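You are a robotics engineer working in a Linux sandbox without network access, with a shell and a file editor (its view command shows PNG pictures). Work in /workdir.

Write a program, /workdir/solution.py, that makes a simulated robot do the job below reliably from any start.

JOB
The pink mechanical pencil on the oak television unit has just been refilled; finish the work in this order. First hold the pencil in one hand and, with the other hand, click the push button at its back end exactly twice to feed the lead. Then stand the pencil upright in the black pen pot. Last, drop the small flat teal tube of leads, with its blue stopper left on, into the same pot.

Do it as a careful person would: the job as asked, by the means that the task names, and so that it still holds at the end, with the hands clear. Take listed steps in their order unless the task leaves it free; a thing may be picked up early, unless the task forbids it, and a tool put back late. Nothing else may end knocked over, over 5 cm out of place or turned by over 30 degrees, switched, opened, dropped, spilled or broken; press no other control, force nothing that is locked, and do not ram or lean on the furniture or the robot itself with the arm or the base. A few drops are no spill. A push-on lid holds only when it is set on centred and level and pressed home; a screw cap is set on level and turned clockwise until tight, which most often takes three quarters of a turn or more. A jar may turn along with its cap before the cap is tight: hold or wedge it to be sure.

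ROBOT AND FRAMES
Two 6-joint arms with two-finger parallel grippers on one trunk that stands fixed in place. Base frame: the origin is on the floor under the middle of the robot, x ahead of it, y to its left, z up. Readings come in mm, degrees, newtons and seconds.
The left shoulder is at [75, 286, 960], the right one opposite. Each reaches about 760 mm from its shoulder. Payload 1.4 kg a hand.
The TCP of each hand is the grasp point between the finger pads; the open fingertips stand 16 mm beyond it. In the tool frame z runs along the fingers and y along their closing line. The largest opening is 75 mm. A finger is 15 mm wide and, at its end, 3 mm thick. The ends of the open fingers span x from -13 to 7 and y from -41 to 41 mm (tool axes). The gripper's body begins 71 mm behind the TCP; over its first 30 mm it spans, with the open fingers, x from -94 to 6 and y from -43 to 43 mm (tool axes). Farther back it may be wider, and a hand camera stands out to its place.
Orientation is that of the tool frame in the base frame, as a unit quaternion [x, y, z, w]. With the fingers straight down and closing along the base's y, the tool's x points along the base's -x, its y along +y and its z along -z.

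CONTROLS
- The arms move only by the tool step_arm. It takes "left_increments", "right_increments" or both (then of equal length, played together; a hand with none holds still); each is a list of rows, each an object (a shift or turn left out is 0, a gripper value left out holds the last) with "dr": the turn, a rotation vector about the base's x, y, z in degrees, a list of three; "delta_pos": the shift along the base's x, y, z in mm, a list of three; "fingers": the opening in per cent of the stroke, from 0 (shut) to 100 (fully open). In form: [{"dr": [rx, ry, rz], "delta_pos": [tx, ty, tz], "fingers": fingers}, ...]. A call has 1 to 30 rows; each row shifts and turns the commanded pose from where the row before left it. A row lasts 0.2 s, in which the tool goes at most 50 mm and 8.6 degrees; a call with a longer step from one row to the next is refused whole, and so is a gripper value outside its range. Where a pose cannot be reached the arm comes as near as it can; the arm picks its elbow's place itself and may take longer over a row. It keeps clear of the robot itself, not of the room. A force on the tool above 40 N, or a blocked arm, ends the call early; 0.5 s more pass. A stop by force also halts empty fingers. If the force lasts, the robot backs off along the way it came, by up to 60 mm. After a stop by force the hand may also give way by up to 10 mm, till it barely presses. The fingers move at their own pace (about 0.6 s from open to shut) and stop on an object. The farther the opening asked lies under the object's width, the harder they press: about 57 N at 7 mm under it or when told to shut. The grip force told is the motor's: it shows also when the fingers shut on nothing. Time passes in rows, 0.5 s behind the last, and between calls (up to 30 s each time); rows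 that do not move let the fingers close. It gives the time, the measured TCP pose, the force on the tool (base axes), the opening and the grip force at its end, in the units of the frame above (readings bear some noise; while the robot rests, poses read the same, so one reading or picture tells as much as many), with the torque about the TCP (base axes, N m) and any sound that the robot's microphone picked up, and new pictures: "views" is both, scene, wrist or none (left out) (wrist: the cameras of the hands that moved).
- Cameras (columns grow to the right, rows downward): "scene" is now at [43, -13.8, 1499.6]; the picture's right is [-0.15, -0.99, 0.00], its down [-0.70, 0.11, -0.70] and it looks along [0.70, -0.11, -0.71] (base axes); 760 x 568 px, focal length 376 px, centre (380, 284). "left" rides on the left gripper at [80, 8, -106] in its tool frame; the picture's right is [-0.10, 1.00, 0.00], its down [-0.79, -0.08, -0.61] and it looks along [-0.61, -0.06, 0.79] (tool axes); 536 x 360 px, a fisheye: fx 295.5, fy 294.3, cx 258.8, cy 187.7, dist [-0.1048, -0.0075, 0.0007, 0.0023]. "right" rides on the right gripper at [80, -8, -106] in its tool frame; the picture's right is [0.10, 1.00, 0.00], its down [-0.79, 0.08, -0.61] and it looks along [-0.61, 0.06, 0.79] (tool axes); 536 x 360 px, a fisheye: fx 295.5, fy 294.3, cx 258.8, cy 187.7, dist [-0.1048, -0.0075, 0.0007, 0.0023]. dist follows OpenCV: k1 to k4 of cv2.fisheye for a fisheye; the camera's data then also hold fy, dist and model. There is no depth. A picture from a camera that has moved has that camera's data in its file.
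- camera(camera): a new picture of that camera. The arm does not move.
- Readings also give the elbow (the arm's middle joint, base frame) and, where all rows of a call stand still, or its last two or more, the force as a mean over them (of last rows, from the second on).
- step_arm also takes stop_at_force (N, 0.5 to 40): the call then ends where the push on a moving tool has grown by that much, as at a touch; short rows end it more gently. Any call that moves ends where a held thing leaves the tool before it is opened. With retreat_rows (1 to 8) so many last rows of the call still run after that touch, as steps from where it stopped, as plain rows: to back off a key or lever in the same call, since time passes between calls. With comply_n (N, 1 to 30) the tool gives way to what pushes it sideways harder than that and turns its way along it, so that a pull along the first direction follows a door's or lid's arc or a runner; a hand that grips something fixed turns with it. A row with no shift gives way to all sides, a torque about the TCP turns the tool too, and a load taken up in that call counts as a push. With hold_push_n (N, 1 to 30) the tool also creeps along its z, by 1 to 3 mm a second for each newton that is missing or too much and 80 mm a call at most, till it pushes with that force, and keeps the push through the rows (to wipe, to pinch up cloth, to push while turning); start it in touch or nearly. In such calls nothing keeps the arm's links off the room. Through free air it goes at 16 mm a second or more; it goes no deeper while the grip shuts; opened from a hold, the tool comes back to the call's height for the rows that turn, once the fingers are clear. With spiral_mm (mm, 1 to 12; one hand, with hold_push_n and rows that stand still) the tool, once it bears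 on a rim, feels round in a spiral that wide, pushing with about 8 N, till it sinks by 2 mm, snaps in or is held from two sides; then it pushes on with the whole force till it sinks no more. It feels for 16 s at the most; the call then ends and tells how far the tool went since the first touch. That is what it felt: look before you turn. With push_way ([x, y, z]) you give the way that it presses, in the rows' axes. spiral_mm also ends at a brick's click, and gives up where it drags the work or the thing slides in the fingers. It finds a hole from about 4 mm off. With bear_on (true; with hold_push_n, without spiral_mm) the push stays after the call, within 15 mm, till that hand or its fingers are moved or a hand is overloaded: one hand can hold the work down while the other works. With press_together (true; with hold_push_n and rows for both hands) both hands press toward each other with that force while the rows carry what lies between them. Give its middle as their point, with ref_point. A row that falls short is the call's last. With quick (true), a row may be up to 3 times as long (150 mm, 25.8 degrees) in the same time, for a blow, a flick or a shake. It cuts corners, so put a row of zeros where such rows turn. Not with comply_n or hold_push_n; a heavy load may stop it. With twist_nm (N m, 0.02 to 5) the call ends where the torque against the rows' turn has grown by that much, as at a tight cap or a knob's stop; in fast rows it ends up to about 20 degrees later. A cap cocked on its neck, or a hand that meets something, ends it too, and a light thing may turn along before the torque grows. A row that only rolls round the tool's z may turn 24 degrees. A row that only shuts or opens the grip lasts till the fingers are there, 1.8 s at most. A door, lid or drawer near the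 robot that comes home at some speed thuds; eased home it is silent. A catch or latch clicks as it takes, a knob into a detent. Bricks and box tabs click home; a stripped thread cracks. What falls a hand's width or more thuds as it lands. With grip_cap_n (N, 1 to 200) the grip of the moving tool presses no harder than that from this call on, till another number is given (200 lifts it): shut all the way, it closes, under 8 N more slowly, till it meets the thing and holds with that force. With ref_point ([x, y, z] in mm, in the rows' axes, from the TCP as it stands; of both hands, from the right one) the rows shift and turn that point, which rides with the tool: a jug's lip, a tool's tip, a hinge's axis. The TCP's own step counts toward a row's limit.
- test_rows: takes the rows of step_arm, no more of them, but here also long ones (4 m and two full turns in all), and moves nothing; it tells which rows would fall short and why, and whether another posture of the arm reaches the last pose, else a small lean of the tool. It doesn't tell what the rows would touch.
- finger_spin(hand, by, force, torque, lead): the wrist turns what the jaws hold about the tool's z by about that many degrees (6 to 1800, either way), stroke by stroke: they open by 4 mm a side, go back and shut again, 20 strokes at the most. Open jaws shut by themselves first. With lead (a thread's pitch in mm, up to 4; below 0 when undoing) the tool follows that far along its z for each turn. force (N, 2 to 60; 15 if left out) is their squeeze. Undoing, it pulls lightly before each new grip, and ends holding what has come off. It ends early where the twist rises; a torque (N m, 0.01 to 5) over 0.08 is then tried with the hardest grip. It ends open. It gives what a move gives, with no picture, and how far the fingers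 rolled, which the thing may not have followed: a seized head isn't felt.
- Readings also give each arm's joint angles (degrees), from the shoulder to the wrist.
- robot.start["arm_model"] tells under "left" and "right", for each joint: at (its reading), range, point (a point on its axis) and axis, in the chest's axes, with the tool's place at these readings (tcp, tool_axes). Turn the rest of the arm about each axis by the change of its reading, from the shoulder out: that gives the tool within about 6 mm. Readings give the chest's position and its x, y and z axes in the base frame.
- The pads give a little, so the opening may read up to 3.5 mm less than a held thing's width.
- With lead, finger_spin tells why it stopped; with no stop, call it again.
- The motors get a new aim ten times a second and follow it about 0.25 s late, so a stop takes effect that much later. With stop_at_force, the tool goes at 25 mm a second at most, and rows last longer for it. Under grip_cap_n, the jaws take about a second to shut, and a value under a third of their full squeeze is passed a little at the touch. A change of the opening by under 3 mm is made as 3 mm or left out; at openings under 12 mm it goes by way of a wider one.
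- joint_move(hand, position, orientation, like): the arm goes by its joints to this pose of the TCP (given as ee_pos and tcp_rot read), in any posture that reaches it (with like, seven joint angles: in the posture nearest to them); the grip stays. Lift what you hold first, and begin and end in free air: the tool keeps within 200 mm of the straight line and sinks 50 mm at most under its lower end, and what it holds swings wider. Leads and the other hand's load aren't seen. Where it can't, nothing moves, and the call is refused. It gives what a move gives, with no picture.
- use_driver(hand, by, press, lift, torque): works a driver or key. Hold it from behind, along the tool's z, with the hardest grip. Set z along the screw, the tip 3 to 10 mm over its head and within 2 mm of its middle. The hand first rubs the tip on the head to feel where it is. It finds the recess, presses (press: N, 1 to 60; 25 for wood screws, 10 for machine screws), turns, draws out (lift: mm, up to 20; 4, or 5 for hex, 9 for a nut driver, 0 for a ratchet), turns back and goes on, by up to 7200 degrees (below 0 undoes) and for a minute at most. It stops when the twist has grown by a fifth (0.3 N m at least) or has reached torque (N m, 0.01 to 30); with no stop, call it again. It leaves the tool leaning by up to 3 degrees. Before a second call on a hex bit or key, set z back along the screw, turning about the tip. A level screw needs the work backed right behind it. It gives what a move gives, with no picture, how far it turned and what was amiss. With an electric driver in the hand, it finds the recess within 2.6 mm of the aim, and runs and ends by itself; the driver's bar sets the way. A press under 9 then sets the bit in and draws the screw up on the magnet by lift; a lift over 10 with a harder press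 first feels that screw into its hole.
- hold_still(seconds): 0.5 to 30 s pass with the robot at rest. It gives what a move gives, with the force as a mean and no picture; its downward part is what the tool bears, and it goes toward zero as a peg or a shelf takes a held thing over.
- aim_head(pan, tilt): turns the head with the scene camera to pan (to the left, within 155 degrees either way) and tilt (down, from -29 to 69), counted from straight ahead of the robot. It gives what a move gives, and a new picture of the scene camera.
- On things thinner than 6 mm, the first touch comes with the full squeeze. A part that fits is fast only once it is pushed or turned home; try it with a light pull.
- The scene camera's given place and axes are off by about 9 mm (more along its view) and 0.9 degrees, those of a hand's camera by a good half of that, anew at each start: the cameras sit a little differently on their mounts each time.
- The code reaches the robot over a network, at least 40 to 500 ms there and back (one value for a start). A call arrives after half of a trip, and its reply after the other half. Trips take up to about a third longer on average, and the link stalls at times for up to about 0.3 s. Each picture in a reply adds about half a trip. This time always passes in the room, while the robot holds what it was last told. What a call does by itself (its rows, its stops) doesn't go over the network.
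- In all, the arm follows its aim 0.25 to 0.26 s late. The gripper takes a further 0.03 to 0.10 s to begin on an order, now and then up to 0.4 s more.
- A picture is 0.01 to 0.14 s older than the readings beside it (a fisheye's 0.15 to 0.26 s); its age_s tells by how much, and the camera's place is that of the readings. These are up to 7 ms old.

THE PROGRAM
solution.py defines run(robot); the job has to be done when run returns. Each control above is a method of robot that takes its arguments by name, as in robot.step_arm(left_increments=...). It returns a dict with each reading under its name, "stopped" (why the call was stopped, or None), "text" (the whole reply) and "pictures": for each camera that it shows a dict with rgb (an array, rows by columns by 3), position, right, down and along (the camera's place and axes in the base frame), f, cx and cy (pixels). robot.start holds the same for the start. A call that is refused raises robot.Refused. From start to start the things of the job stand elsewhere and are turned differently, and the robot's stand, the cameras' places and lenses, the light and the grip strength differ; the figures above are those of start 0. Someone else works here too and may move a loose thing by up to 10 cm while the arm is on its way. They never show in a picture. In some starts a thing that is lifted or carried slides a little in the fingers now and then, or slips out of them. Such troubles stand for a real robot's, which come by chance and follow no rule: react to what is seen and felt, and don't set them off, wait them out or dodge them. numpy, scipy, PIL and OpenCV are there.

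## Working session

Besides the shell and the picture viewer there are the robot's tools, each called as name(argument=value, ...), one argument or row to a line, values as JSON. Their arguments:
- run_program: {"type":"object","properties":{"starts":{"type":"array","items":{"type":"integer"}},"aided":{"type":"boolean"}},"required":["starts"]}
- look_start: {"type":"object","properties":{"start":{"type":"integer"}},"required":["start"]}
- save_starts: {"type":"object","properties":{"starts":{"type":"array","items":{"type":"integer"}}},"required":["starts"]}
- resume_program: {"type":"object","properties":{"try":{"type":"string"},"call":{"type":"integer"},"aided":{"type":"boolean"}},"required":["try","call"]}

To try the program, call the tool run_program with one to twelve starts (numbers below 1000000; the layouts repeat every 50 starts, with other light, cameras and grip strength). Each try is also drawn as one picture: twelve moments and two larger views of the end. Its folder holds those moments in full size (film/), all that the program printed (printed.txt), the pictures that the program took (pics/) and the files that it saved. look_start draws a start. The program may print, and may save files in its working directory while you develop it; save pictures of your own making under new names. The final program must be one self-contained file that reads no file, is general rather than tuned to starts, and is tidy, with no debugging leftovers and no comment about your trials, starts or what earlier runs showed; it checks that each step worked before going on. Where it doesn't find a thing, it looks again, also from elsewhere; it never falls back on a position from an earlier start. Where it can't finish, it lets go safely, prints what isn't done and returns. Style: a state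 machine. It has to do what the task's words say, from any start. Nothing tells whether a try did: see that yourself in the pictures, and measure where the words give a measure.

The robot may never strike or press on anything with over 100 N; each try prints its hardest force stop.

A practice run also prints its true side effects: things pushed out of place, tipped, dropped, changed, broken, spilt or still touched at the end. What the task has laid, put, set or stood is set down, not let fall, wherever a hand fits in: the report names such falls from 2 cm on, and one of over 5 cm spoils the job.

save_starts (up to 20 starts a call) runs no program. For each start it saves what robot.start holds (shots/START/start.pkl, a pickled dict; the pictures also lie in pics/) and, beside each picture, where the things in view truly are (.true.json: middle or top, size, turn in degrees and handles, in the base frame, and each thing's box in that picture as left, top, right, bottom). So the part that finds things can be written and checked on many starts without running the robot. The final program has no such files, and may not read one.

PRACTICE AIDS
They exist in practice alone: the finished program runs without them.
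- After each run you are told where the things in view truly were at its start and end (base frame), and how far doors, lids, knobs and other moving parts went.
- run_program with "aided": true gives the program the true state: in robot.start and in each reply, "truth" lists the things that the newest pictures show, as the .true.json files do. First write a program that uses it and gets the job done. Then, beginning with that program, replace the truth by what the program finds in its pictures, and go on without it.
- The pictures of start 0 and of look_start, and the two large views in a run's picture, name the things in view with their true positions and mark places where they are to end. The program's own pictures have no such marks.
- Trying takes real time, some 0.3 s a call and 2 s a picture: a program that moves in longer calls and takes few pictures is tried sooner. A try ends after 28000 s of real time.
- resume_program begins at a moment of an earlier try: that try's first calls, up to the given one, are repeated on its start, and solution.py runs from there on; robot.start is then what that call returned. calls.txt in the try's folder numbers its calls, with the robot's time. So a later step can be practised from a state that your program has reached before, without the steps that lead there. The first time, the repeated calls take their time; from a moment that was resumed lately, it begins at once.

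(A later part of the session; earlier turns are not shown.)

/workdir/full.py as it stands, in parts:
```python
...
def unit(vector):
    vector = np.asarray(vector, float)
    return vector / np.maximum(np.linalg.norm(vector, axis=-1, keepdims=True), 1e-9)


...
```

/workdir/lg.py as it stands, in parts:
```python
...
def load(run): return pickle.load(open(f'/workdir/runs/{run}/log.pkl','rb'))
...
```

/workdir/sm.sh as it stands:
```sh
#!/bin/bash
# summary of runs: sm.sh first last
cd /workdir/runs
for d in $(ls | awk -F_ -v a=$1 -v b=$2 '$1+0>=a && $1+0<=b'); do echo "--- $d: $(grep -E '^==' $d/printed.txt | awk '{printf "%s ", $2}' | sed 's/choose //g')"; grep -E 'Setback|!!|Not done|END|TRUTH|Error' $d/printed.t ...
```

```bash
cd /workdir; cat src/f_job.py
```

```text
# ----------------------------------------------------------------------------------- the job

class Job:
    """The state machine.  Each state is a method that returns the next state."""

    PARKED = {"left": np.array([-30.0, 25, 100, 35, 90, 0]),
              "right": np.array([-30.0, -5, 110, 60, 90, 0])}
    WAITING = np.array([8.0, 28, 100, 35, 90, 0])       # the right hand, loaded, over the top
    LOOKOUT = np.array([30.0, 10, 105, 55, 90, 0])
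    MEETING = np.array([485.0, -35, 850])               # where both hands work on the pencil
    MOST_STEPS = 90

    def __init__(self, robot):
        self.link = Link(robot)
        self.left, self.right = self.arms = Arm(self.link, "left"), Arm(self.link, "right")
        self.room = Room(self.arms)
        self.top_view = None
        self.handled = set()
        self.setbacks_in_a_row = 0

    def run(self):
        state = self.survey
        for _ in range(self.MOST_STEPS):
            try:
                state = state()
            except Trouble as trouble:
                print(f"Setback: {trouble}.")
                self.setbacks_in_a_row += 1
                state = self.recover
            if state is None or self.setbacks_in_a_row > 6:
                break
        self.finish()

    def holder(self):
        return next((arm for arm in self.arms if arm.held), None)

    def user_of(self, kind):
        return self.right if kind is PENCIL else self.left

    def due(self):
        """The thing that is to go into the pot next."""
        return next((kind for kind in (PENCIL, TUBE) if kind not in self.room.potted), None)

    # ---- moving and looking

    def travel(self, arm, goal, opening=None):
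        """Go to a pose or a posture, round whatever is in the way."""
        joints = arm.solve(goal) if isinstance(goal, Pose) else goal
        if arm.leeway(joints) < 0:
            raise Trouble(f"the {arm.side} arm cannot reach there")
        if np.abs(joints - arm.joints()).max() > 2:
            for stop in self.room.route(arm, joints):
                arm.swing(stop, opening)
        elif opening is not None:
            arm.set_fingers(opening)

    def park(self, arm):
        loaded_right = arm is self.right and arm.held
        self.travel(arm, self.WAITING if loaded_right else self.PARKED[arm.side])

    def rise(self, arm):
        """Lift the hand until it is well clear of the top and of the pot."""
        for _ in range(5):
            points = arm.outline(arm.pose())
            near_pot = self.room.pot and self.room.pot_clearance(points) < 20
            if points[:, 2].min() > TOP_Z + 55 and not near_pot:
                break
            arm.swing(raised(arm.joints(), 5))

    def look(self, camera):
        return View(self.link.picture(camera))

    def check_hold(self, arm):
        """Measure how the held thing lies in the fingers now; gives the view that showed it."""
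        view, held = self.look(arm.side), arm.held
        seen = locate(view, held.kind, Guess.gripped(held.rod, arm.pose()))
        if seen is None:
            raise Trouble(f"the {held.kind.name} does not show in the {arm.side} hand")
        held.rod = seen.into(arm.pose())
        return view

    def overviews(self):
        """Views of the top from ever new places, each with the error of its camera's height."""
        self.link.call("aim_head", pan=5, tilt=55)
        self.top_view = self.look("scene")
        yield self.top_view, 3
        if self.handled and self.room.pot and not self.holder():
            view, _ = self.find_pot()
            self.room.note_contents(view)
            yield view, 12
        for arm in self.arms:
            if not arm.held:
                self.travel(arm, self.LOOKOUT)
                yield self.look(arm.side), 12
                self.park(arm)
        for pan, tilt in ((30, 50), (-25, 62)):
            self.link.call("aim_head", pan=pan, tilt=tilt)
            yield self.look("scene"), 3

    def touch_down(self, arm):
        """Lower the hand until it rests on the top, then ease off to the lightest touch."""
        for _ in range(12):
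            height = arm.pose().place[2]
            arm.push(-4 * UP)
            if height - arm.pose().place[2] < 1.3 and arm.trailing()[2] < -8:
                arm.push(UP * (-6 - arm.trailing()[2]))
                return
        raise Trouble("the fingers do not meet the top")

    def pick(self, arm, grasp):
        kind, rod = grasp.kind, self.room.lying[grasp.kind]
        self.travel(arm, self.room.overlook(arm, grasp.pose(rod)), grasp.opening())
        for height, allowed in ((24, 50), (9, 20)):
            seen = locate(self.look(arm.side), kind, Guess.lying(12))
            if seen is None or np.linalg.norm((seen.at(40) - rod.at(40))[:2]) > allowed \
                    or angle_between(seen.way, rod.way) > 20:
                raise Trouble(f"the {kind.name} is not where it was")
            rod = seen
            arm.slide(grasp.pose(rod).shifted(height * UP), pace=8)
        self.touch_down(arm)
        seen = locate(self.look(arm.side), kind, Guess.near(rod, 12, 0.1))
        if seen is None or abs(seen.into(arm.pose()).at(grasp.mark)[1]) > grasp.opening() / 2 - 3:
            raise Trouble(f"the {kind.name} is not between the fingers")
        arm.set_fingers(0)
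        if not kind.least_gap < arm.gap() < 15:
            raise Trouble(f"the fingers did not shut on the {kind.name}")
        mark = seen.mark_of(arm.pose().outer([-2, 0, 13]))
        arm.held = Held(kind, Rod.through(np.array([-2.0, 0, 12]), mark, grasp.facing * slant(grasp.tilt)))
        del self.room.lying[kind]
        self.handled.add(kind)
        self.setbacks_in_a_row = 0
        arm.slide(arm.pose().shifted(22 * UP), pace=6, within=8)
        arm.swing(raised(arm.joints(), 6))
        self.check_hold(arm)

    def let_go(self, arm, opening):
        arm.held = None
        arm.set_fingers(opening)

    def laying_poses(self, arm):
        """Poses that lay what the hand holds on a free place, with the axis it then has."""
        held = arm.held
        facing = np.sign(held.rod.way[0])
        tilt = np.clip(np.degrees(np.arcsin(facing * held.rod.way[2])), -25, 25)
        for rod in self.room.free_places(self.top_view, held.kind):
            pose = Pose.putting(held.rod.at(held.kind.length / 2), rod.at(held.kind.length / 2),
                                aligning(slant(tilt), facing * rod.way, -UP))
            pose = pose.shifted(UP * (TOP_Z + 22 - arm.outline(pose)[:, 2].min()))
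            if arm.leeway(arm.solve(pose)) > 12 and self.room.pot_clearance(arm.outline(pose)) > 25:
                yield pose, rod

    def lay_down(self, arm):
        """Lay the held thing down, best where the hand that is to use it takes it easily."""
        kind = arm.held.kind
        easy = [grasp for grasp in grasps(kind) if grasp.awkwardness() < 2]
        options = list(self.laying_poses(arm))
        if not options:
            raise Trouble(f"there is no free place for the {kind.name}")
        pose = next((pose for pose, rod in options
                     if self.room.find_grasp(self.user_of(kind), rod, easy)), options[0][0])
        self.travel(arm, raised(arm.solve(pose), 5))
        arm.slide(pose, pace=8)
        self.touch_down(arm)
        self.let_go(arm, 28)
        arm.swing(raised(arm.joints(), 10))

    def meeting_pose(self, way, fingers):
        """The right hand's pose that holds the pencil out this way, high enough over the pot."""
        rod = self.right.held.rod
        lift = np.clip(170 - np.linalg.norm((self.room.pot.end - self.MEETING)[:2]), 0, 50)
        return Pose.putting(rod.at(74), self.MEETING + lift * UP, aligning(rod.way, way, fingers))

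    def offered_pencil(self, expected, error):
        seen = locate(self.look("left"), PENCIL, Guess.near(expected, error, 0.1))
        if seen is None:
            raise Trouble("the left hand does not see the pencil in the right one")
        return seen

    def close_in(self, pose_for, pencil, within):
        """Steer the left hand by its camera to a pose that is given relative to the pencil."""
        for _ in range(4):
            self.left.slide(pose_for(pencil), pace=8, within=2)
            pencil = self.offered_pencil(pencil, 10)
            if np.linalg.norm(pose_for(pencil).place - self.left.pose().place) < within:
                return pencil
        raise Trouble("the left hand does not come to rest at the pencil")

    def find_pot(self):
        """Measure the pot with the left hand's camera; gives the view and the pot as seen."""
        arm, room, nearest = self.left, self.room, 300
        for _ in range(3):
            self.travel(arm, room.pot_lookout(arm, nearest))
            view = self.check_hold(arm) if arm.held else self.look("left")
            seen = locate(view, POT, Guess.standing(12))
            if seen is None:
                nearest += 70
                continue
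            moved = np.linalg.norm((seen.end - room.pot.end)[:2])
            room.place_pot(seen)
            if moved < 45:
                return view, seen
        raise Trouble("the pot is not where it was")

    def enter_pot(self, entry, seen):
        """Bring the held thing over the pot, dip it in, check that it is in, and lower it."""
        arm, room = self.left, self.room
        self.travel(arm, entry.poised(arm.held, room.pot, 25))
        arm.slide(entry.poised(arm.held, room.pot, -12), pace=8)
        seen = locate(self.check_hold(arm), POT, Guess.near(seen, 12, 0.04), leniency=1.7)
        if seen is None or np.linalg.norm(seen.end - room.pot.end) > 30:
            raise Trouble("the pot does not show under the hand")
        room.place_pot(seen)
        arm.slide(entry.pose(arm.held, room.pot), pace=6)

    def leave_pot(self):
        arm = self.left
        self.let_go(arm, RELEASE_OPENING)
        arm.slide(arm.pose().backed(35).shifted(20 * UP), pace=8, within=10)
        arm.slide(arm.pose().backed(60).shifted(10 * UP), within=20)

    # ---- the states

    def survey(self):
        """With the hands out of the way, find the pot and the thing that is due."""
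        for arm in self.arms:
            self.park(arm)
        room, pot = self.room, None
        room.lying = {}
        for view, error in self.overviews():
            if not pot and (pot := locate(view, POT, Guess.standing(error))):
                room.place_pot(pot)
            for kind in (PENCIL, TUBE):
                if kind in room.lying or kind in room.potted or not pot:
                    continue
                seen = locate(view, kind, Guess.lying(error))
                if seen and not (kind in self.handled and overlaps_pot(view, seen.at(40), room.pot)):
                    room.lying[kind] = seen
            if pot and (self.holder() or self.due() is None or self.due() in room.lying):
                return self.choose
        raise Trouble(f"the {self.due().name if pot else POT.name} is nowhere to be seen")

    def choose(self):
        arm = self.holder()
        if arm is None:
            return self.due() and self.fetch
        if self.setbacks_in_a_row > 2:
            return self.put_back
        if arm.held.kind is TUBE:
            return self.drop_tube if arm is self.left else self.put_back
        if self.link.clicks_heard < CLICKS:
            return self.click if arm is self.right else self.put_back
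        return self.hand_over if arm is self.right else self.stand_pencil

    def fetch(self):
        """Pick up what is due; where its hand cannot take it as it lies, first move it."""
        kind = self.due()
        rod, user = self.room.lying[kind], self.user_of(kind)
        grasp = self.room.find_grasp(user, rod, grasps(kind))
        if grasp:
            self.pick(user, grasp)
            return self.choose
        for arm in self.arms:
            grasp = self.room.find_grasp(arm, rod, grasps(kind, just_to_move=True))
            if grasp:
                self.pick(arm, grasp)
                return self.put_back
        raise Trouble(f"neither hand can take the {kind.name} where it lies")

    def put_back(self):
        self.lay_down(self.holder())
        return self.survey

    def click(self):
        """Hold the pencil out, button first, and press that with the side of the left fingers."""
        left, right = self.left, self.right

        def pressing(pencil, distance=16):
            axes = aligning(heading(90, 8), pencil.way, heading(-90, -45))
            return Pose.putting([-8, 9, -10], pencil.at(-distance), axes)

        self.travel(right, self.meeting_pose(heading(0), heading(90, -45)))
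        self.check_hold(right)
        pencil = right.held.rod.out_of(right.pose())
        self.travel(left, pressing(pencil, 45).backed(55), opening=0)
        pencil = self.offered_pencil(pencil, 22)
        misses = 0
        while self.link.clicks_heard < CLICKS:
            pencil = self.close_in(pressing, pencil, within=4.5)
            misses += not self.press(pencil.way)
            if misses > 2:
                raise Trouble("the button does not click")
            pencil = self.offered_pencil(pencil, 14)
        left.slide(left.pose().backed(70), within=10)
        return self.hand_over

    def press(self, way):
        """Push until the button has clicked and gone home, then let it up again."""
        left, right = self.left, self.right
        heard, ready = self.link.clicks_heard, left.pose()
        apart = (right.pose().place - ready.place) @ way
        left.push(36 * way)
        for _ in range(6):
            closed = apart - (right.pose().place - left.pose().place) @ way
            if self.link.clicks_heard > heard or closed > 42:
                break
            left.push(12 * way)
        if self.link.clicks_heard > heard:
            left.push(14 * way)
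        left.push(ready.place - 6 * way - left.forward(left.aim).place, pace=8, settle=3)
        return self.link.clicks_heard > heard

    def hand_over(self):
        """The left hand takes the pencil by its collar, so that it can stand it point down."""
        left, right = self.left, self.right
        held = Held(PENCIL, Rod.through(np.array([-3.0, 0, 3]), 25, slant(47)))

        def taking(pencil, distance=0):
            axes = aligning(held.rod.way, pencil.way, heading(32, 4))
            return Pose.putting(held.rod.at(25), pencil.at(25), axes).backed(distance)

        self.travel(right, self.meeting_pose(heading(-55, -29), heading(91, -56)))
        self.check_hold(right)
        pencil = right.held.rod.out_of(right.pose())
        self.travel(left, taking(pencil, 85), opening=36)
        pencil = self.offered_pencil(pencil, 22)
        pencil = self.close_in(lambda rod: taking(rod, 45), pencil, within=8)
        self.close_in(taking, pencil, within=4)
        left.set_fingers(0)
        if not PENCIL.least_gap < left.gap() < 15:
            raise Trouble("the left fingers did not shut on the pencil")
        left.held = held
        self.setbacks_in_a_row = 0
        self.let_go(right, 36)
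        right.slide(right.pose().backed(60), within=10)
        self.check_hold(left)
        self.park(right)
        return self.stand_pencil

    def stand_pencil(self):
        _, pot = self.find_pot()
        self.enter_pot(self.room.pencil_entry(self.left), pot)
        self.leave_pot()
        return self.check_pot

    def drop_tube(self):
        _, pot = self.find_pot()
        self.enter_pot(self.room.tube_entry(self.left), pot)
        self.leave_pot()
        return self.check_pot

    def check_pot(self):
        view, _ = self.find_pot()
        self.room.note_contents(view)
        return self.due() and self.survey

    def recover(self):
        """Get the hands clear after a setback; the survey then shows how things stand."""
        for arm in self.arms:
            if arm.held and arm.gap() < arm.held.kind.least_gap:
                arm.held = None
        for arm in self.arms:
            if not arm.held:
                with contextlib.suppress(Trouble):
                    arm.set_fingers(max(arm.gap(), 28))
                    arm.slide(arm.pose().backed(25), within=15)
            self.rise(arm)
        return self.survey

    def finish(self):
        """Leave the hands empty and clear, and tell how far the job got."""
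        for arm in self.arms:
            with contextlib.suppress(Trouble):
                self.rise(arm)
                if arm.held:
                    self.lay_down(arm)
                self.park(arm)
        clicks = self.link.clicks_heard
        missing = [f"the {kind.name} is not in the pot" for kind in (PENCIL, TUBE)
                   if kind not in self.room.potted]
        if clicks != CLICKS:
            missing.insert(0, f"the button has clicked {clicks} times instead of {CLICKS}")
        print(f"Not done: {'; '.join(missing)}." if missing else "The job is done.")


def run(robot):
    Job(robot).run()
```

```bash
cd /workdir; cat src/z_dev.py; cat lg.py; cat off.py
```

```text
# ---- development layer
import pickle, time, traceback
np.set_printoptions(precision=1, suppress=True, linewidth=220)
_LOG=[]; _T={}; _job=[None]
_locate=locate
def _truth_rod(kind):
    try:
        if kind is PENCIL:
            b=np.array(_T['pink pencil button']['handles'][0],float); c=np.array(_T['mechanical pencil']['centre'],float); return c,78,unit(c-b)
        if kind is TUBE: return np.array(_T['lead tube']['centre'],float),39.5,None
        return np.array(_T['pen pot']['centre'],float),49,None
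    except KeyError: return None
def _locate_logged(view,kind,guess,leniency=1.0):
    _locate_logged.last=(np.zeros(1),None)
    r=_locate(view,kind,guess,leniency); j=_job[0]
    s=f'    see#{view.number} {view.name} {kind.name} {np.round(np.sort(_locate_logged.last[0])[::-1]*100).astype(int)}'
    if r:
        s+=f' end {r.end} way {np.round(r.way*100).astype(int)}'
        t=_truth_rod(kind)
        if t: s+=f' err {r.at(t[1])-t[0]}'
        if view.name!='scene': h=r.into(view.tool); s+=f' tool {h.end} {np.round(h.way*100).astype(int)}'
    else: s+=' NONE'
    print(s); _LOG[view.number]['fits'].append((kind.name,(guess.rod.end,guess.rod.way,guess.shift,guess.swing,guess.axes),leniency,None if r is None else (r.end,r.way)))
    return r
locate=_locate_logged
_patch=patch_in_pot
def patch_in_pot(view,kind,pot):
    a=_patch(view,kind,pot); print(f'    patch#{view.number} {kind.name} {a:.0f}'); return a
def _look(self,camera):
    p=self.link.picture(camera); v=View(p); v.number=len(_LOG); v.name=camera
    v.tool={a.side:a.pose() for a in self.arms}.get(camera)
    _LOG.append(dict(cam=camera,pic=p,tool=None if v.tool is None else (v.tool.place,v.tool.axes),truth=dict(_T),state=_state[0],fits=[]))
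    return v
Job.look=_look
_state=['']
def _wrap(cls,name,show):
    f=getattr(cls,name)
    def g(self,*a,**k):
        if show=='state': _state[0]=name; print(f'== {name} t={self.link.readings["time_s"]} clicks {self.link.clicks_heard}')
        r=f(self,*a,**k)
        if show=='arm': print(f'  {name} {self.side} at {self.pose().place} trail {self.trailing()} gap {self.gap()} q {np.round(self.joints()).astype(int)}'+(f' btn {_T["pink pencil button"]["now"]} heard {self.link.clicks_heard}' if _state[0]=='click' and 'pink pencil button' in _T else ''))
        if show=='ret': print(f'  {name} ->',{k:v for k,v in vars(r).items() if k!='kind'} if hasattr(r,'__dict__') else (len(r) if isinstance(r,list) else r))
        return r
    setattr(cls,name,g)
for n in STATES: _wrap(Job,n,'state')
for n in ('slide','swing','push','set_fingers'): _wrap(Arm,n,'arm')
for n in ('find_grasp','find_entry'): _wrap(Room,n,'ret')
_call=Link.call
def _call_logged(self,c,**k):
    o=_call(self,c,**k)
    for l in o['text'].split('\n'):
        if not l.startswith(('time_s','left_','right_','chest','head','left joints','right joints','taken')) and l.strip(): print('   !!',l[:200])
    for t in o.get('truth',[]):
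        _T[t['name']]=t
    return o
Link.call=_call_logged
def run(robot):
    for t in robot.start.get('truth',[]): _T[t['name']]=t
    job=_job[0]=Job(robot)
    try: job.run()
    finally:
        print('TRUTH',{k:(v['centre'],v.get('tilt')) for k,v in _T.items() if k in ('mechanical pencil','lead tube','lead tube cap','pen pot')})
        print('END t',job.link.readings['time_s'],'clicks',job.link.clicks_heard)
        pickle.dump(_LOG,open('log.pkl','wb'))
from vis import *
def load(run): return pickle.load(open(f'/workdir/runs/{run}/log.pkl','rb'))
KINDS={k.name:k for k in (PENCIL,TUBE,POT)}
def pic(run,i,sc=1.0,fits=True,L=None):
    e=(L or load(run))[i]; v=View(e['pic']); im=None
    im=draw(e['pic'],v,None,None,sc)
    if fits:
        for n,g,l,r in e['fits']:
            if r: draw(e['pic'],v,KINDS[n],Rod(*r),sc,im)
    cv2.putText(im,f"{run} #{i} {e['state']}",(5,15),0,0.5,(0,255,255),1); return im
if __name__=='__main__':
    cols,sc=int(sys.argv[1]),float(sys.argv[2]); ims=[]
    for a in sys.argv[3:]:
        run,idx=a.split(':'); L=load(run)
        ims+=[pic(run,int(i),sc,L=L) for i in idx.split(',')]
    mont(ims,cols)
import pickle,time,sys,json
exec(''.join(open(f'/workdir/src/{n}.py').read() for n in ('a_head','b_geom','c_arm','d_sight','e_plan')))
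np.set_printoptions(precision=1,suppress=True,linewidth=200)
class Rb:
    Refused=KeyError
    def __init__(s,n): s.start=pickle.load(open(f'/workdir/shots/{n}/start.pkl','rb'))
def truth(s):
    T={}
    for c in ('scene','left','right'):
        for t in json.load(open(f'/workdir/shots/{s}/pics/000_{c}.true.json'))['things']: T[t['name']]=np.array(t['centre'],float)
    return T
def setup(s):
    link=Link(Rb(s)); L,R=Arm(link,'left'),Arm(link,'right'); room=Room((L,R)); T=truth(s)
    room.pot=Rod(T['pen pot']+49*UP,-UP)
    return L,R,room,T
```

```bash
cd /workdir; python3 - <<'P'
s=open('src/z_dev.py').read()
s=s.replace("import pickle, time, traceback\n","import pickle, time, traceback, builtins\n_LINES=[]\ndef print(*a): _LINES.append(' '.join(str(x) for x in a))\n")
s=s.replace("        pickle.dump(_LOG,open('log.pkl','wb'))","        pickle.dump(_LOG,open('log.pkl','wb')); open('log.txt','w').write('\\n'.join(_LINES)+'\\n')\n        builtins.print('\\n'.join(l[:130] for l in _LINES if l.startswith(('Setback','Not done','The job','END')))[-500:])")
open('src/z_dev.py','w').write(s)
s=open('sm.sh').read()
s=s.replace('do echo','do f=$d/log.txt; [ -f $f ] || f=$d/printed.txt; echo').replace("'^==' $d/printed.txt","'^==' $f").replace("Error' $d/printed.txt","Error' $f")
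open('sm.sh','w').write(s)
P
ls runs | tail -12; ls runs/012_start2; awk '/== stand_pencil/,/== survey/' runs/012_start2/printed.txt | cut -c1-230
```

```text
008_start1
008_start2
008_start3
009_start0
010_start0
011_start0
012_start1
012_start2
012_start4
012_start5
012_start6
012_start8
calls.txt
film
film.png
log.pkl
pics
printed.txt
solution.py
== stand_pencil t=127.0 clicks 2
  swing left at [451.2 243.8 900.6] trail [2.6 0.1 6. ] gap 8.8 q [  8   9 118  19  90   0]
    see#17 left pencil [84 84 84 55] end [460.2 238.5 924.3] way [-16   3 -99] err [-2.9 -1.3 -5.7] tool [-21.5  -3.9 -14. ] [69  0 72]
    see#17 left pen pot [55 55 55 17] end [566.7 227.9 799.3] way [   0   -1 -100] err [-9.1 -3.4 -8.7] tool [-37.7   0.8 149.8] [57 -1 82]
  find_entry -> {'mark': 139, 'offset': array([  5.7,   2.3, -90. ]), 'way': array([-0.2, -0.1, -1. ]), 'fingers': array([1. , 0.2, 0. ])}
  swing left at [454.5 244.3 927.3] trail [ 1.9 -0.8  6.1] gap 8.8 q [  8   5 117  19  90   0]
  swing left at [578.  238.1 972.7] trail [ 1.3 -1.3 -3.5] gap 8.8 q [  8  32  70  41 100  18]
  swing left at [577.8 237.9 937.2] trail [ 0.1 -1.3 -7.3] gap 8.8 q [  8  36  71  41 100  18]
  slide left at [577.8 238.9 899.9] trail [-0.3 -0.5 -6.9] gap 8.8 q [  8  37  78  33 100  19]
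    see#18 left pencil [84 84 84 50] end [586.1 238.1 924.3] way [-15  -6 -99] err [-3.3 -1.9 -4.7] tool [-20.2  -3.5 -15.7] [68  0 73]
    see#18 left pen pot [27 26  6  4] end [568.3 228.7 806.6] way [  -6    2 -100] err [-10.7  -1.4  -1.3] tool [61.9 -4.7 71. ] [60  7 79]
  slide left at [586.2 241.9 829.5] trail [-0.9  0.1 -7.8] gap 8.8 q [ 8 44 82 22 99 18]
  set_fingers left at [586.1 242.  829.3] trail [-0.8  0.  -7.6] gap 21.8 q [ 8 44 82 22 99 18]
  slide left at [564.6 240.8 874.3] trail [-0.1 -2.3  6.8] gap 21.8 q [ 8 36 84 29 99 18]
  slide left at [532.1 237.3 930.7] trail [ 1.4 -2.6 11.3] gap 21.8 q [  9  27  85  37 100  19]
== check_pot t=156.0 clicks 2
  swing left at [455.2 245.1 896.6] trail [ 0.7 -0.1  2.8] gap 21.8 q [  8  10 117  18  90   0]
    see#19 left pen pot [66 66 66 13] end [567.3 227.4 799.1] way [   0    1 -100] err [-8.6 -3.3 -8.9] tool [-37.   -1.8 145. ] [57  1 82]
    see#19 left pencil [67 67 67 45] end [604.4 244.5 818.8] way [-47 -24 -85] err [ -5.9  -3.9 -11.7] tool [-76.5  20.3 148.5] [ 84 -30  45]
    patch#19 pencil 522
    patch#19 tube of leads 0
== survey t=158.7 clicks 2
```

```bash
cd /workdir; python3 - <<'P'
from lg import *
for run in ('012_start2','012_start5','012_start6','012_start1','012_start4','012_start8'):
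    L=load(run); print(run)
    for i,e in enumerate(L):
        if e['state'] in('stand_pencil','check_pot'):
            T=e['truth']; p=T['mechanical pencil']; pot=np.array(T['pen pot']['centre']); b=np.array(T['pink pencil button']['handles'][0],float); c=np.array(p['centre'],float); w=unit(c-b)
            tip=b+139*w
            print(i,e['state'],'tilt',p.get('tilt'),'btn',b-pot,'tip',np.round(tip-pot+[0,0,49],1))
P
```

```text
012_start2
17 stand_pencil tilt 6 btn [-116.   10.  173.] tip [-131.7   11.7   83.9]
18 stand_pencil tilt 7 btn [ 11.  10. 172.] tip [-4.7 -0.5 83.3]
19 check_pot tilt 36 btn [41. 18. 69.] tip [-34.3 -15.3   6. ]
27 check_pot tilt 35 btn [40. 20. 70.] tip [-28.2 -22.    5.4]
012_start5
17 stand_pencil tilt 9 btn [-110.   15.  164.] tip [-132.8   18.5   75.9]
18 stand_pencil tilt 10 btn [ 19.   8. 175.] tip [-3.8 -2.5 87.3]
19 check_pot tilt 35 btn [43. 11. 70.] tip [-35.6  -4.7   5.4]
27 check_pot tilt 33 btn [44. 10. 72.] tip [-33.6  -2.3   6.3]
012_start6
17 stand_pencil tilt 10 btn [-97.  34. 168.] tip [-123.2   39.2   80.6]
18 stand_pencil tilt 10 btn [ -4.  24. 178.] tip [-4.  -0.6 90.2]
19 check_pot tilt 35 btn [-15.  41.  70.] tip [  9.6 -34.5   4.9]
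29 check_pot tilt 35 btn [-13.  42.  70.] tip [ 11.6 -33.5   4.9]
012_start1
17 stand_pencil tilt 6 btn [-99.  23. 171.] tip [-114.9   17.7   82. ]
18 stand_pencil tilt 11 btn [ 16.   7. 171.] tip [ -5.  -10.5  83.7]
19 check_pot tilt 16 btn [31. 30. 90.] tip [4.7 0.2 5.8]
27 check_pot tilt 18 btn [31. 31. 88.] tip [ 2.9 -4.1  5.5]
012_start4
16 stand_pencil tilt 10 btn [-100.    4.  159.] tip [-124.5    0.5   71.2]
17 stand_pencil tilt 8 btn [-18.  14. 180.] tip [-5.6 -0.1 91.3]
18 check_pot tilt 16 btn [-34.  20.  90.] tip [-4.3  0.8  4.6]
29 check_pot tilt 15 btn [-33.  20.  90.] tip [-6.7  0.7  3.9]
012_start8
23 stand_pencil tilt 7 btn [-93.  37. 171.] tip [-112.2   35.3   82.3]
24 stand_pencil tilt 13 btn [-12.  31. 174.] tip [-5.   1.4 87.4]
25 check_pot tilt 12 btn [-9. 40. 92.] tip [-2.  10.4  5.4]
45 check_pot tilt 12 btn [-9. 40. 92.] tip [-2.  10.4  5.4]
```

```bash
cd /workdir; python3 lg.py 3 1.0 012_start8:45 012_start2:27 012_start4:29 012_start5:27 012_start6:29 012_start1:27; sed -n '/== fetch/,$p' runs/012_start8/printed.txt | grep -E '==|Setback|find_grasp|see#|set_fingers' | head -75 | cut -c1-200
```

```text
== fetch t=10.1 clicks 0
  find_grasp -> {'mark': 72, 'facing': -1, 'yaw': 0, 'tilt': -10, 'roll': 0}
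    see#1 right pencil [71 71 47 37] end [ 559.  -171.7  710.9] way [ -2 100  -3] err [ 7.3 17.2 -7.3] tool [55.5 30.5 78.1] [-97   5  23]
    see#2 right pencil [76 53 44 30] end [ 563.  -166.8  708.5] way [ -4 100  -1] err [11.6 22.1 -8.6] tool [66.9 -4.1 24.3] [-98   2  19]
Setback: the right arm cannot follow a straight line there.
== recover t=22.8 clicks 0
  set_fingers left at [410.5 503.9 864.8] trail [-0.6  0.8 -3.9] gap 75.0 q [-30  25 100  35  90   0]
  set_fingers right at [ 556.7 -105.4  739.2] trail [-2.  -2.6 -0.6] gap 28.3 q [ 23  85  18  73  81 -68]
== survey t=32.2 clicks 0
    see#3 scene pen pot [50 50 12  9] end [654.4 110.2 810.4] way [   2    0 -100] err [16.4  2.2  2.4]
    see#3 scene pencil [46 29 22 21] end [ 557.3 -189.5  713.6] way [ -1 100   0] err [ 8.8 -0.5 -2.4]
    see#3 scene tube of leads [48 24 24 23] end [562.3  28.5 713.6] way [  4 100   0] err [14.   4.   0.6]
== choose t=41.2 clicks 0
== fetch t=41.2 clicks 0
  find_grasp -> {'mark': 72, 'facing': -1, 'yaw': 0, 'tilt': -10, 'roll': 0}
    see#4 right pencil [72 72 47 39] end [ 557.9 -171.4  709.7] way [ -5 100  -2] err [ 6.3 17.5 -7.7] tool [55.1 32.6 78.8] [-97   5  22]
    see#5 right pencil [74 52 35 34] end [ 564.9 -164.9  711.9] way [ -8 100  -1] err [12.5 23.9 -4.2] tool [66.3 -8.9 19.3] [-98   4  19]
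Setback: the right arm cannot follow a straight line there.
== recover t=52.7 clicks 0
  set_fingers left at [413.8 504.8 867.7] trail [ 0.3  0.3 -3.7] gap 75.0 q [-30  25 100  35  90   0]
  set_fingers right at [ 555.5 -102.   744.5] trail [0.6 1.7 3.4] gap 28.3 q [ 23  83  20  73  80 -69]
== survey t=62.1 clicks 0
    see#6 scene pen pot [50 50 11  9] end [654.5 109.9 810.4] way [   2    0 -100] err [16.5  2.   2.4]
    see#6 scene pencil [48 30 26 23] end [ 557.5 -189.4  713.9] way [ -4 100   0] err [ 8.3 -0.4 -1.2]
    see#6 scene tube of leads [46 22 22 22] end [562.4  28.4 713.5] way [  4 100   0] err [14.1  3.9  0.4]
== choose t=71.1 clicks 0
== fetch t=71.1 clicks 0
  find_grasp -> {'mark': 72, 'facing': -1, 'yaw': 0, 'tilt': -10, 'roll': 0}
    see#7 right pencil [71 47 39 38] end [ 558.7 -172.7  712.4] way [ -8 100  -3] err [ 6.3 16.  -5.2] tool [55.3 30.2 79.2] [-97   6  24]
    see#8 right pencil [76 76 53 37] end [ 554.8 -169.3  708.5] way [ -8 100  -2] err [ 2.4 19.4 -8.1] tool [69.5  4.8 26.5] [-98   1  19]
    see#9 right pencil [68 68 68 42] end [ 554.  -169.   707.9] way [ -8 100  -2] err [ 1.7 19.7 -8.7] tool [67.2  2.3  9.9] [-98   1  19]
  set_fingers right at [ 558.5 -102.6  729.2] trail [-9.4  3.1 -6.6] gap 8.2 q [ 23  79  32  63  81 -71]
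    see#10 right pencil [62 61 61 40] end [ 579.3 -161.5  775.3] way [ -8 100   1] err [ 2.9 20.2 -5.6] tool [67.6 -1.4  9.2] [-98   1  18]
== choose t=100.7 clicks 0
== click t=100.7 clicks 0
    see#11 right pencil [50 50 50 36] end [410.5 -37.9 845.9] way [100   1  -2] err [11.4 10.2 -4.8] tool [67.4 -3.2  7.2] [-98   1  21]
    see#12 left pencil [62 62 62 40] end [404.7 -54.3 846.7] way [100  -2  -6] err [ 5.6 -8.6 -6.8] tool [-21.6  46.4  61.2] [ 0 98 19]
    see#13 left pencil [66 66 66 40] end [403.1 -51.3 849.8] way [100  -3  -6] err [ 3.  -6.  -3.8] tool [ -9.   22.9 -11.7] [-1 99 15]
    see#14 left pencil [65 65 65 65] end [404.6 -49.1 850.5] way [100  -4  -6] err [ 4.5 -4.  -3. ] tool [ -6.8  25.5 -10.3] [ 0 99 14]
    see#15 left pencil [62 62 62 62] end [411.  -56.8 848.5] way [100  -5  -4] err [ 3.8 -6.  -3.3] tool [-15.7  35.3  -1. ] [-3 99 14]
    see#16 left pencil [65 65 65 65] end [411.4 -56.8 848.7] way [100  -4  -4] err [ 4.3 -6.1 -4.2] tool [-8.7 24.4 -6.9] [ 1 99 13]
    see#17 left pencil [63 63 63 38] end [411.1 -57.8 849. ] way [100  -5  -3] err [ 3.  -6.4 -3.4] tool [-14.2  28.   -6.9] [-1 99 12]
== hand_over t=157.6 clicks 2
    see#18 right pencil [51 51 48 38] end [449.1  16.8 887. ] way [ 49 -72 -48] err [  3.5   2.4 -12.7] tool [66.  -3.   8.6] [-98   1  20]
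    see#19 left pencil [65 65 65 46] end [458.9  23.2 890.4] way [ 47 -71 -53] err [ 11.4  10.  -12.8] tool [-28.3  -4.9  75.4] [69  4 72]
    see#20 left pencil [70 69 69 46] end [459.3  21.9 890.6] way [ 47 -71 -53] err [ 11.7   8.5 -12.5] tool [-18.7   0.7  29.4] [68  0 73]
    see#21 left pencil [74 74 48 30] end [458.9  20.7 890.9] way [ 48 -70 -52] err [ 12.4   7.7 -11.9] tool [-18.   -0.5 -16. ] [67 -1 74]
  set_fingers left at [469.3   3.  878.3] trail [-0.8 -1.1 -4.7] gap 8.8 q [ 41  29 131 -47 119  76]
  set_fingers right at [482.4 -39.9 874.3] trail [-1.6  2.7 -4.4] gap 36.3 q [20 42 78 46 70 85]
    see#22 left pencil [79 79 79 79] end [457.6  19.8 891.4] way [ 49 -70 -53] err [ 11.5   6.4 -11.7] tool [-16.2  -0.2 -18.3] [67  0 74]
== stand_pencil t=194.7 clicks 2
    see#23 left pencil [82 82 82 52] end [553.9 143.7 923.1] way [-15   4 -99] err [ 7.   2.5 -5. ] tool [-17.7  -0.7 -14.7] [69  0 72]
    see#23 left pen pot [64 63 14 11] end [641.1 111.6 800.2] way [   1    2 -100] err [ 2.7  4.7 -7.8] tool [-23.7  -3.8 139.2] [57  3 82]
    see#24 left pencil [84 84 84 48] end [638.  136.1 925.6] way [  3 -18 -98] err [ 9.5  0.1 -6.1] tool [-18.7  -0.6 -14.5] [69 -1 72]
    see#24 left pen pot [32 32 32  3] end [644.  111.7 803.5] way [  -4    4 -100] err [ 3.3  5.4 -4.5] tool [66.  -2.8 77. ] [77 18 61]
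  set_fingers left at [637.5 141.1 827.5] trail [-1.8 -3.9  4.1] gap 21.9 q [13 50 80  1 80  3]
== check_pot t=223.5 clicks 2
    see#25 left pen pot [71 70 44 22] end [642.2 109.2 798.4] way [   1    2 -100] err [ 3.5  2.2 -9.6] tool [-35.4  -6.3 143.9] [58  3 82]
    see#25 left pencil [67 67 67 67] end [644.5 143.9 837.7] way [  0 -17 -99] err [ 10.2  -0.  -12.2] tool [-51.3  27.2 106.8] [ 53 -15  83]
== survey t=225.5 clicks 2
    see#26 scene pen pot [48 48 13 10] end [653.8 110.4 810.4] way [   2    1 -100] err [15.9  2.6  2.4]
    see#26 scene tube of leads [47 23 23 23] end [562.3  28.5 713.6] way [  4 100   0] err [14.   4.   0.6]
== choose t=232.0 clicks 2
== fetch t=232.0 clicks 2
  find_grasp -> {'mark': 24, 'facing': 1, 'yaw': -24, 'tilt': 10, 'roll': -10}
    see#27 left tube of leads [52 52 52 21] end [544.2  21.6 691.6] way [  5 100   6] err [ -4.   -3.  -18.9] tool [-70.8 -56.2  99.8] [ 93 -37  -3]
    see#28 left tube of leads [84 84 44 43] end [549.5  18.8 706.3] way [  4 100   2] err [ 0.9 -5.7 -6. ] tool [-28.1  11.8  27.1] [ 91 -40   7]
    see#29 left tube of leads [85 85 85 85] end [550.2  18.5 706.7] way [  4 100   5] err [ 1.7 -6.  -4.5] tool [-26.6   8.2  22.9] [ 92 -39   5]
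  set_fingers left at [550.8  43.  733.7] trail [-4.6  0.9 -7.7] gap 0.0 q [ 36  77  40  54 102 -80]
Setback: the fingers did not shut on the tube of leads.
== recover t=255.5 clicks 2
  set_fingers left at [550.7  43.  733.4] trail [-4.5  0.9 -7.4] gap 28.1 q [ 36  77  39  55 102 -80]
  set_fingers right at [ 290.1 -434.9  972.9] trail [-1.7  0.7  1.6] gap 36.3 q [-30  -5 110  60  90   0]
== survey t=264.3 clicks 2
    see#30 scene pen pot [48 48 14 11] end [653.7 110.3 810.5] way [   2    1 -100] err [15.7  2.6  2.5]
```

View /workdir/v/a.png

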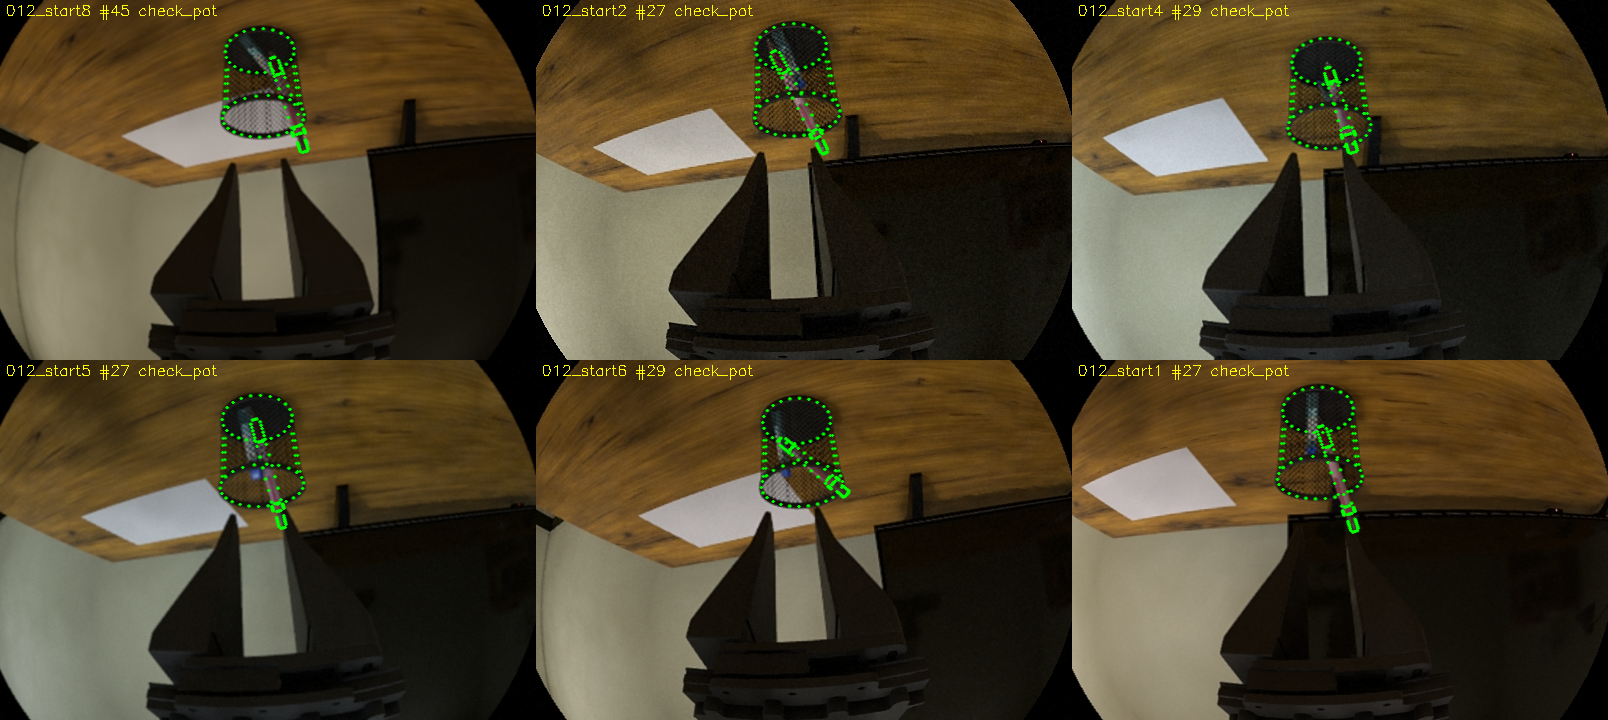

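```bash
cd /workdir; sed -n '/see#30/,/see#45/p' runs/012_start8/printed.txt | grep -E 'Setback|find_grasp|left tube|set_fingers left|push' | cut -c1-170; grep -B8 -A3 'not where it was' runs/012_start6/printed.txt | cut -c1-170; python3 lg.py 3 1.0 012_start8:27,28,29 012_start6:21,22,23
```

```text
  find_grasp -> {'mark': 24, 'facing': 1, 'yaw': -24, 'tilt': 10, 'roll': -10}
    see#31 left tube of leads [57 57 25 23] end [545.9  23.9 693.5] way [20 98  5] err [ -4.4  -1.4 -17.3] tool [-75.4 -60.  101.6] [ 93 -36   0]
    see#32 left tube of leads [78 78 40 38] end [551.   21.1 706.8] way [20 98  1] err [ 0.8 -4.1 -5.7] tool [-26.7  15.2  27.6] [ 91 -40   8]
  push left at [554.   44.3 733.9] trail [-0.4  0.3 -2.5] gap 39.0 q [ 35  71  52  46 100 -91]
  push left at [555.5  43.1 733.8] trail [-1.9  1.5 -6.4] gap 39.0 q [ 35  72  51  46 100 -91]
  push left at [555.   42.8 731.7] trail [-1.4  1.8 -8.3] gap 39.0 q [ 35  72  51  46 100 -91]
  push left at [554.9  42.7 731.3] trail [ -1.3   1.9 -11.9] gap 39.1 q [ 35  72  51  46 100 -91]
  push left at [557.   42.  733.3] trail [-3.4  2.6 -8. ] gap 39.0 q [ 35  72  51  46 100 -91]
    see#33 left tube of leads [88 88 88 88] end [550.6  20.6 706.4] way [20 98  4] err [ 0.5 -4.7 -5. ] tool [-25.7   1.8  23.6] [ 92 -39   4]
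  set_fingers left at [557.1  42.3 733.3] trail [-3.5  2.3 -8. ] gap 0.0 q [ 35  72  51  46 100 -91]
Setback: the fingers did not shut on the tube of leads.
  set_fingers left at [556.7  42.3 733.1] trail [-3.1  2.3 -7.8] gap 28.1 q [ 35  72  51  46 100 -91]
  find_grasp -> {'mark': 24, 'facing': 1, 'yaw': -24, 'tilt': 10, 'roll': -10}
    see#35 left tube of leads [58 58 58 25] end [551.7  22.6 692.3] way [17 98  6] err [ -3.7  -1.5 -18.3] tool [-74.9 -58.6 104.7] [ 93 -37  -1]
    see#36 left tube of leads [85 85 45 45] end [554.9  17.9 706.1] way [18 98  3] err [-0.1 -6.2 -5.8] tool [-28.8  12.   28.4] [ 92 -39   7]
  push left at [556.6  39.8 733. ] trail [-1.8  1.4 -7.1] gap 39.0 q [ 35  74  46  50 100 -89]
  push left at [557.   40.  731.3] trail [-2.2  1.2 -9.4] gap 39.0 q [ 35  75  45  50 100 -89]
  push left at [556.9  40.  731.2] trail [ -2.1   1.2 -13.3] gap 39.0 q [ 35  75  46  50 100 -89]
  push left at [556.9  40.  731.4] trail [-2.1  1.2 -6.2] gap 39.0 q [ 35  75  46  50 100 -89]
    see#37 left tube of leads [87 87 87 87] end [555.3  17.9 706.5] way [18 98  5] err [ 0.3 -6.3 -4.5] tool [-23.6   6.4  22.7] [ 92 -39   4]
  set_fingers left at [558.1  40.  732.5] trail [-3.3  1.2 -7.3] gap 0.0 q [ 35  75  46  49 100 -89]
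Setback: the fingers did not shut on the tube of leads.
  set_fingers left at [557.8  39.7 732.1] trail [-3.   1.5 -6.9] gap 28.1 q [ 35  75  46  49 100 -89]
  find_grasp -> {'mark': 24, 'facing': 1, 'yaw': -12, 'tilt': 20, 'roll': -10}
    see#39 left tube of leads [63 63 33 31] end [557.2  22.1 692.8] way [38 93  4] err [ -0.9  -1.3 -18.6] tool [-90.  -66.6  96.5] [ 95 -20  24]
    see#40 left tube of leads [85 85 50 47] end [559.3  17.  706.4] way [39 92  1] err [ 1.6 -6.6 -6.3] tool [-34.7   7.1  22.9] [ 94 -19  30]
  push left at [565.   37.5 733.8] trail [-0.6 -1.6 -4.2] gap 33.0 q [ 38  83  31  57 110 -87]
  push left at [565.3  37.4 732.3] trail [-0.9 -1.5 -6.7] gap 33.0 q [ 38  84  30  58 110 -87]
  push left at [565.5  37.2 732.1] trail [ -1.1  -1.2 -10.5] gap 33.1 q [ 38  84  30  58 111 -87]
  push left at [565.5  37.3 732.3] trail [-1.1 -1.3 -6.2] gap 33.0 q [ 38  84  30  58 111 -87]
    see#41 left tube of leads [87 87 87 87] end [560.4  15.7 706.7] way [39 92 -2] err [ 2.7 -7.9 -6.9] tool [-28.6   3.6  17.9] [ 93 -21  32]
  set_fingers left at [566.1  36.8 731.8] trail [-1.7 -0.8 -5.7] gap 10.7 q [ 38  83  32  56 111 -87]
    see#42 left tube of leads [70 70 70 70] end [571.7   9.9 785.2] way [54 83 14] err [ 2.9 -3.3  2.8] tool [-23.6  -2.5  14.4] [98  1 20]
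    see#43 left tube of leads [71 70 70 70] end [569.8 136.2 900.8] way [-68  22 -70] err [ 1.9  3.9 -1.8] tool [-22.9  -0.6  14.7] [99  0 17]
    see#44 left tube of leads [63 63 63 63] end [681.1  99.9 851.5] way [-51  16 -84] err [ 3.9  2.1 -2.8] tool [-23.5  -0.6  15.3] [99  0 16]
  set_fingers left at [634.1 102.  837.6] trail [ 2.6 -0.9  8.9] gap 22.3 q [19 51 76  5 91  1]
    see#20 scene pen pot [42 42 13 10] end [648.9 160.1 806.8] way [   2    0 -100] err [12.9  9.1 -1.2]
    see#20 scene tube of leads [34 17 17 16] end [564.8  33.3 713.1] way [  0 100   0] err [14.6  8.8  0. ]
== choose t=172.1 clicks 2
== fetch t=172.1 clicks 2
  find_grasp -> {'mark': 24, 'facing': 1, 'yaw': -12, 'tilt': 0, 'roll': -10}
  swing left at [600.9  59.8 892.9] trail [ 1.5 -0.9  6.9] gap 33.7 q [ 29  63  33  60  93 -73]
  swing left at [582.   71.5 792.7] trail [3.6 0.  9.3] gap 33.7 q [ 29  70  39  56  93 -73]
    see#21 left tube of leads [0] NONE
Setback: the tube of leads is not where it was.
== recover t=182.5 clicks 2
  set_fingers left at [582.   71.5 792.8] trail [3.6 0.  9.2] gap 33.7 q [ 29  70  39  56  93 -73]
  slide left at [577.   73.7 813.9] trail [ 3.5 -1.   9. ] gap 33.7 q [ 29  67  41  58  92 -73]
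```

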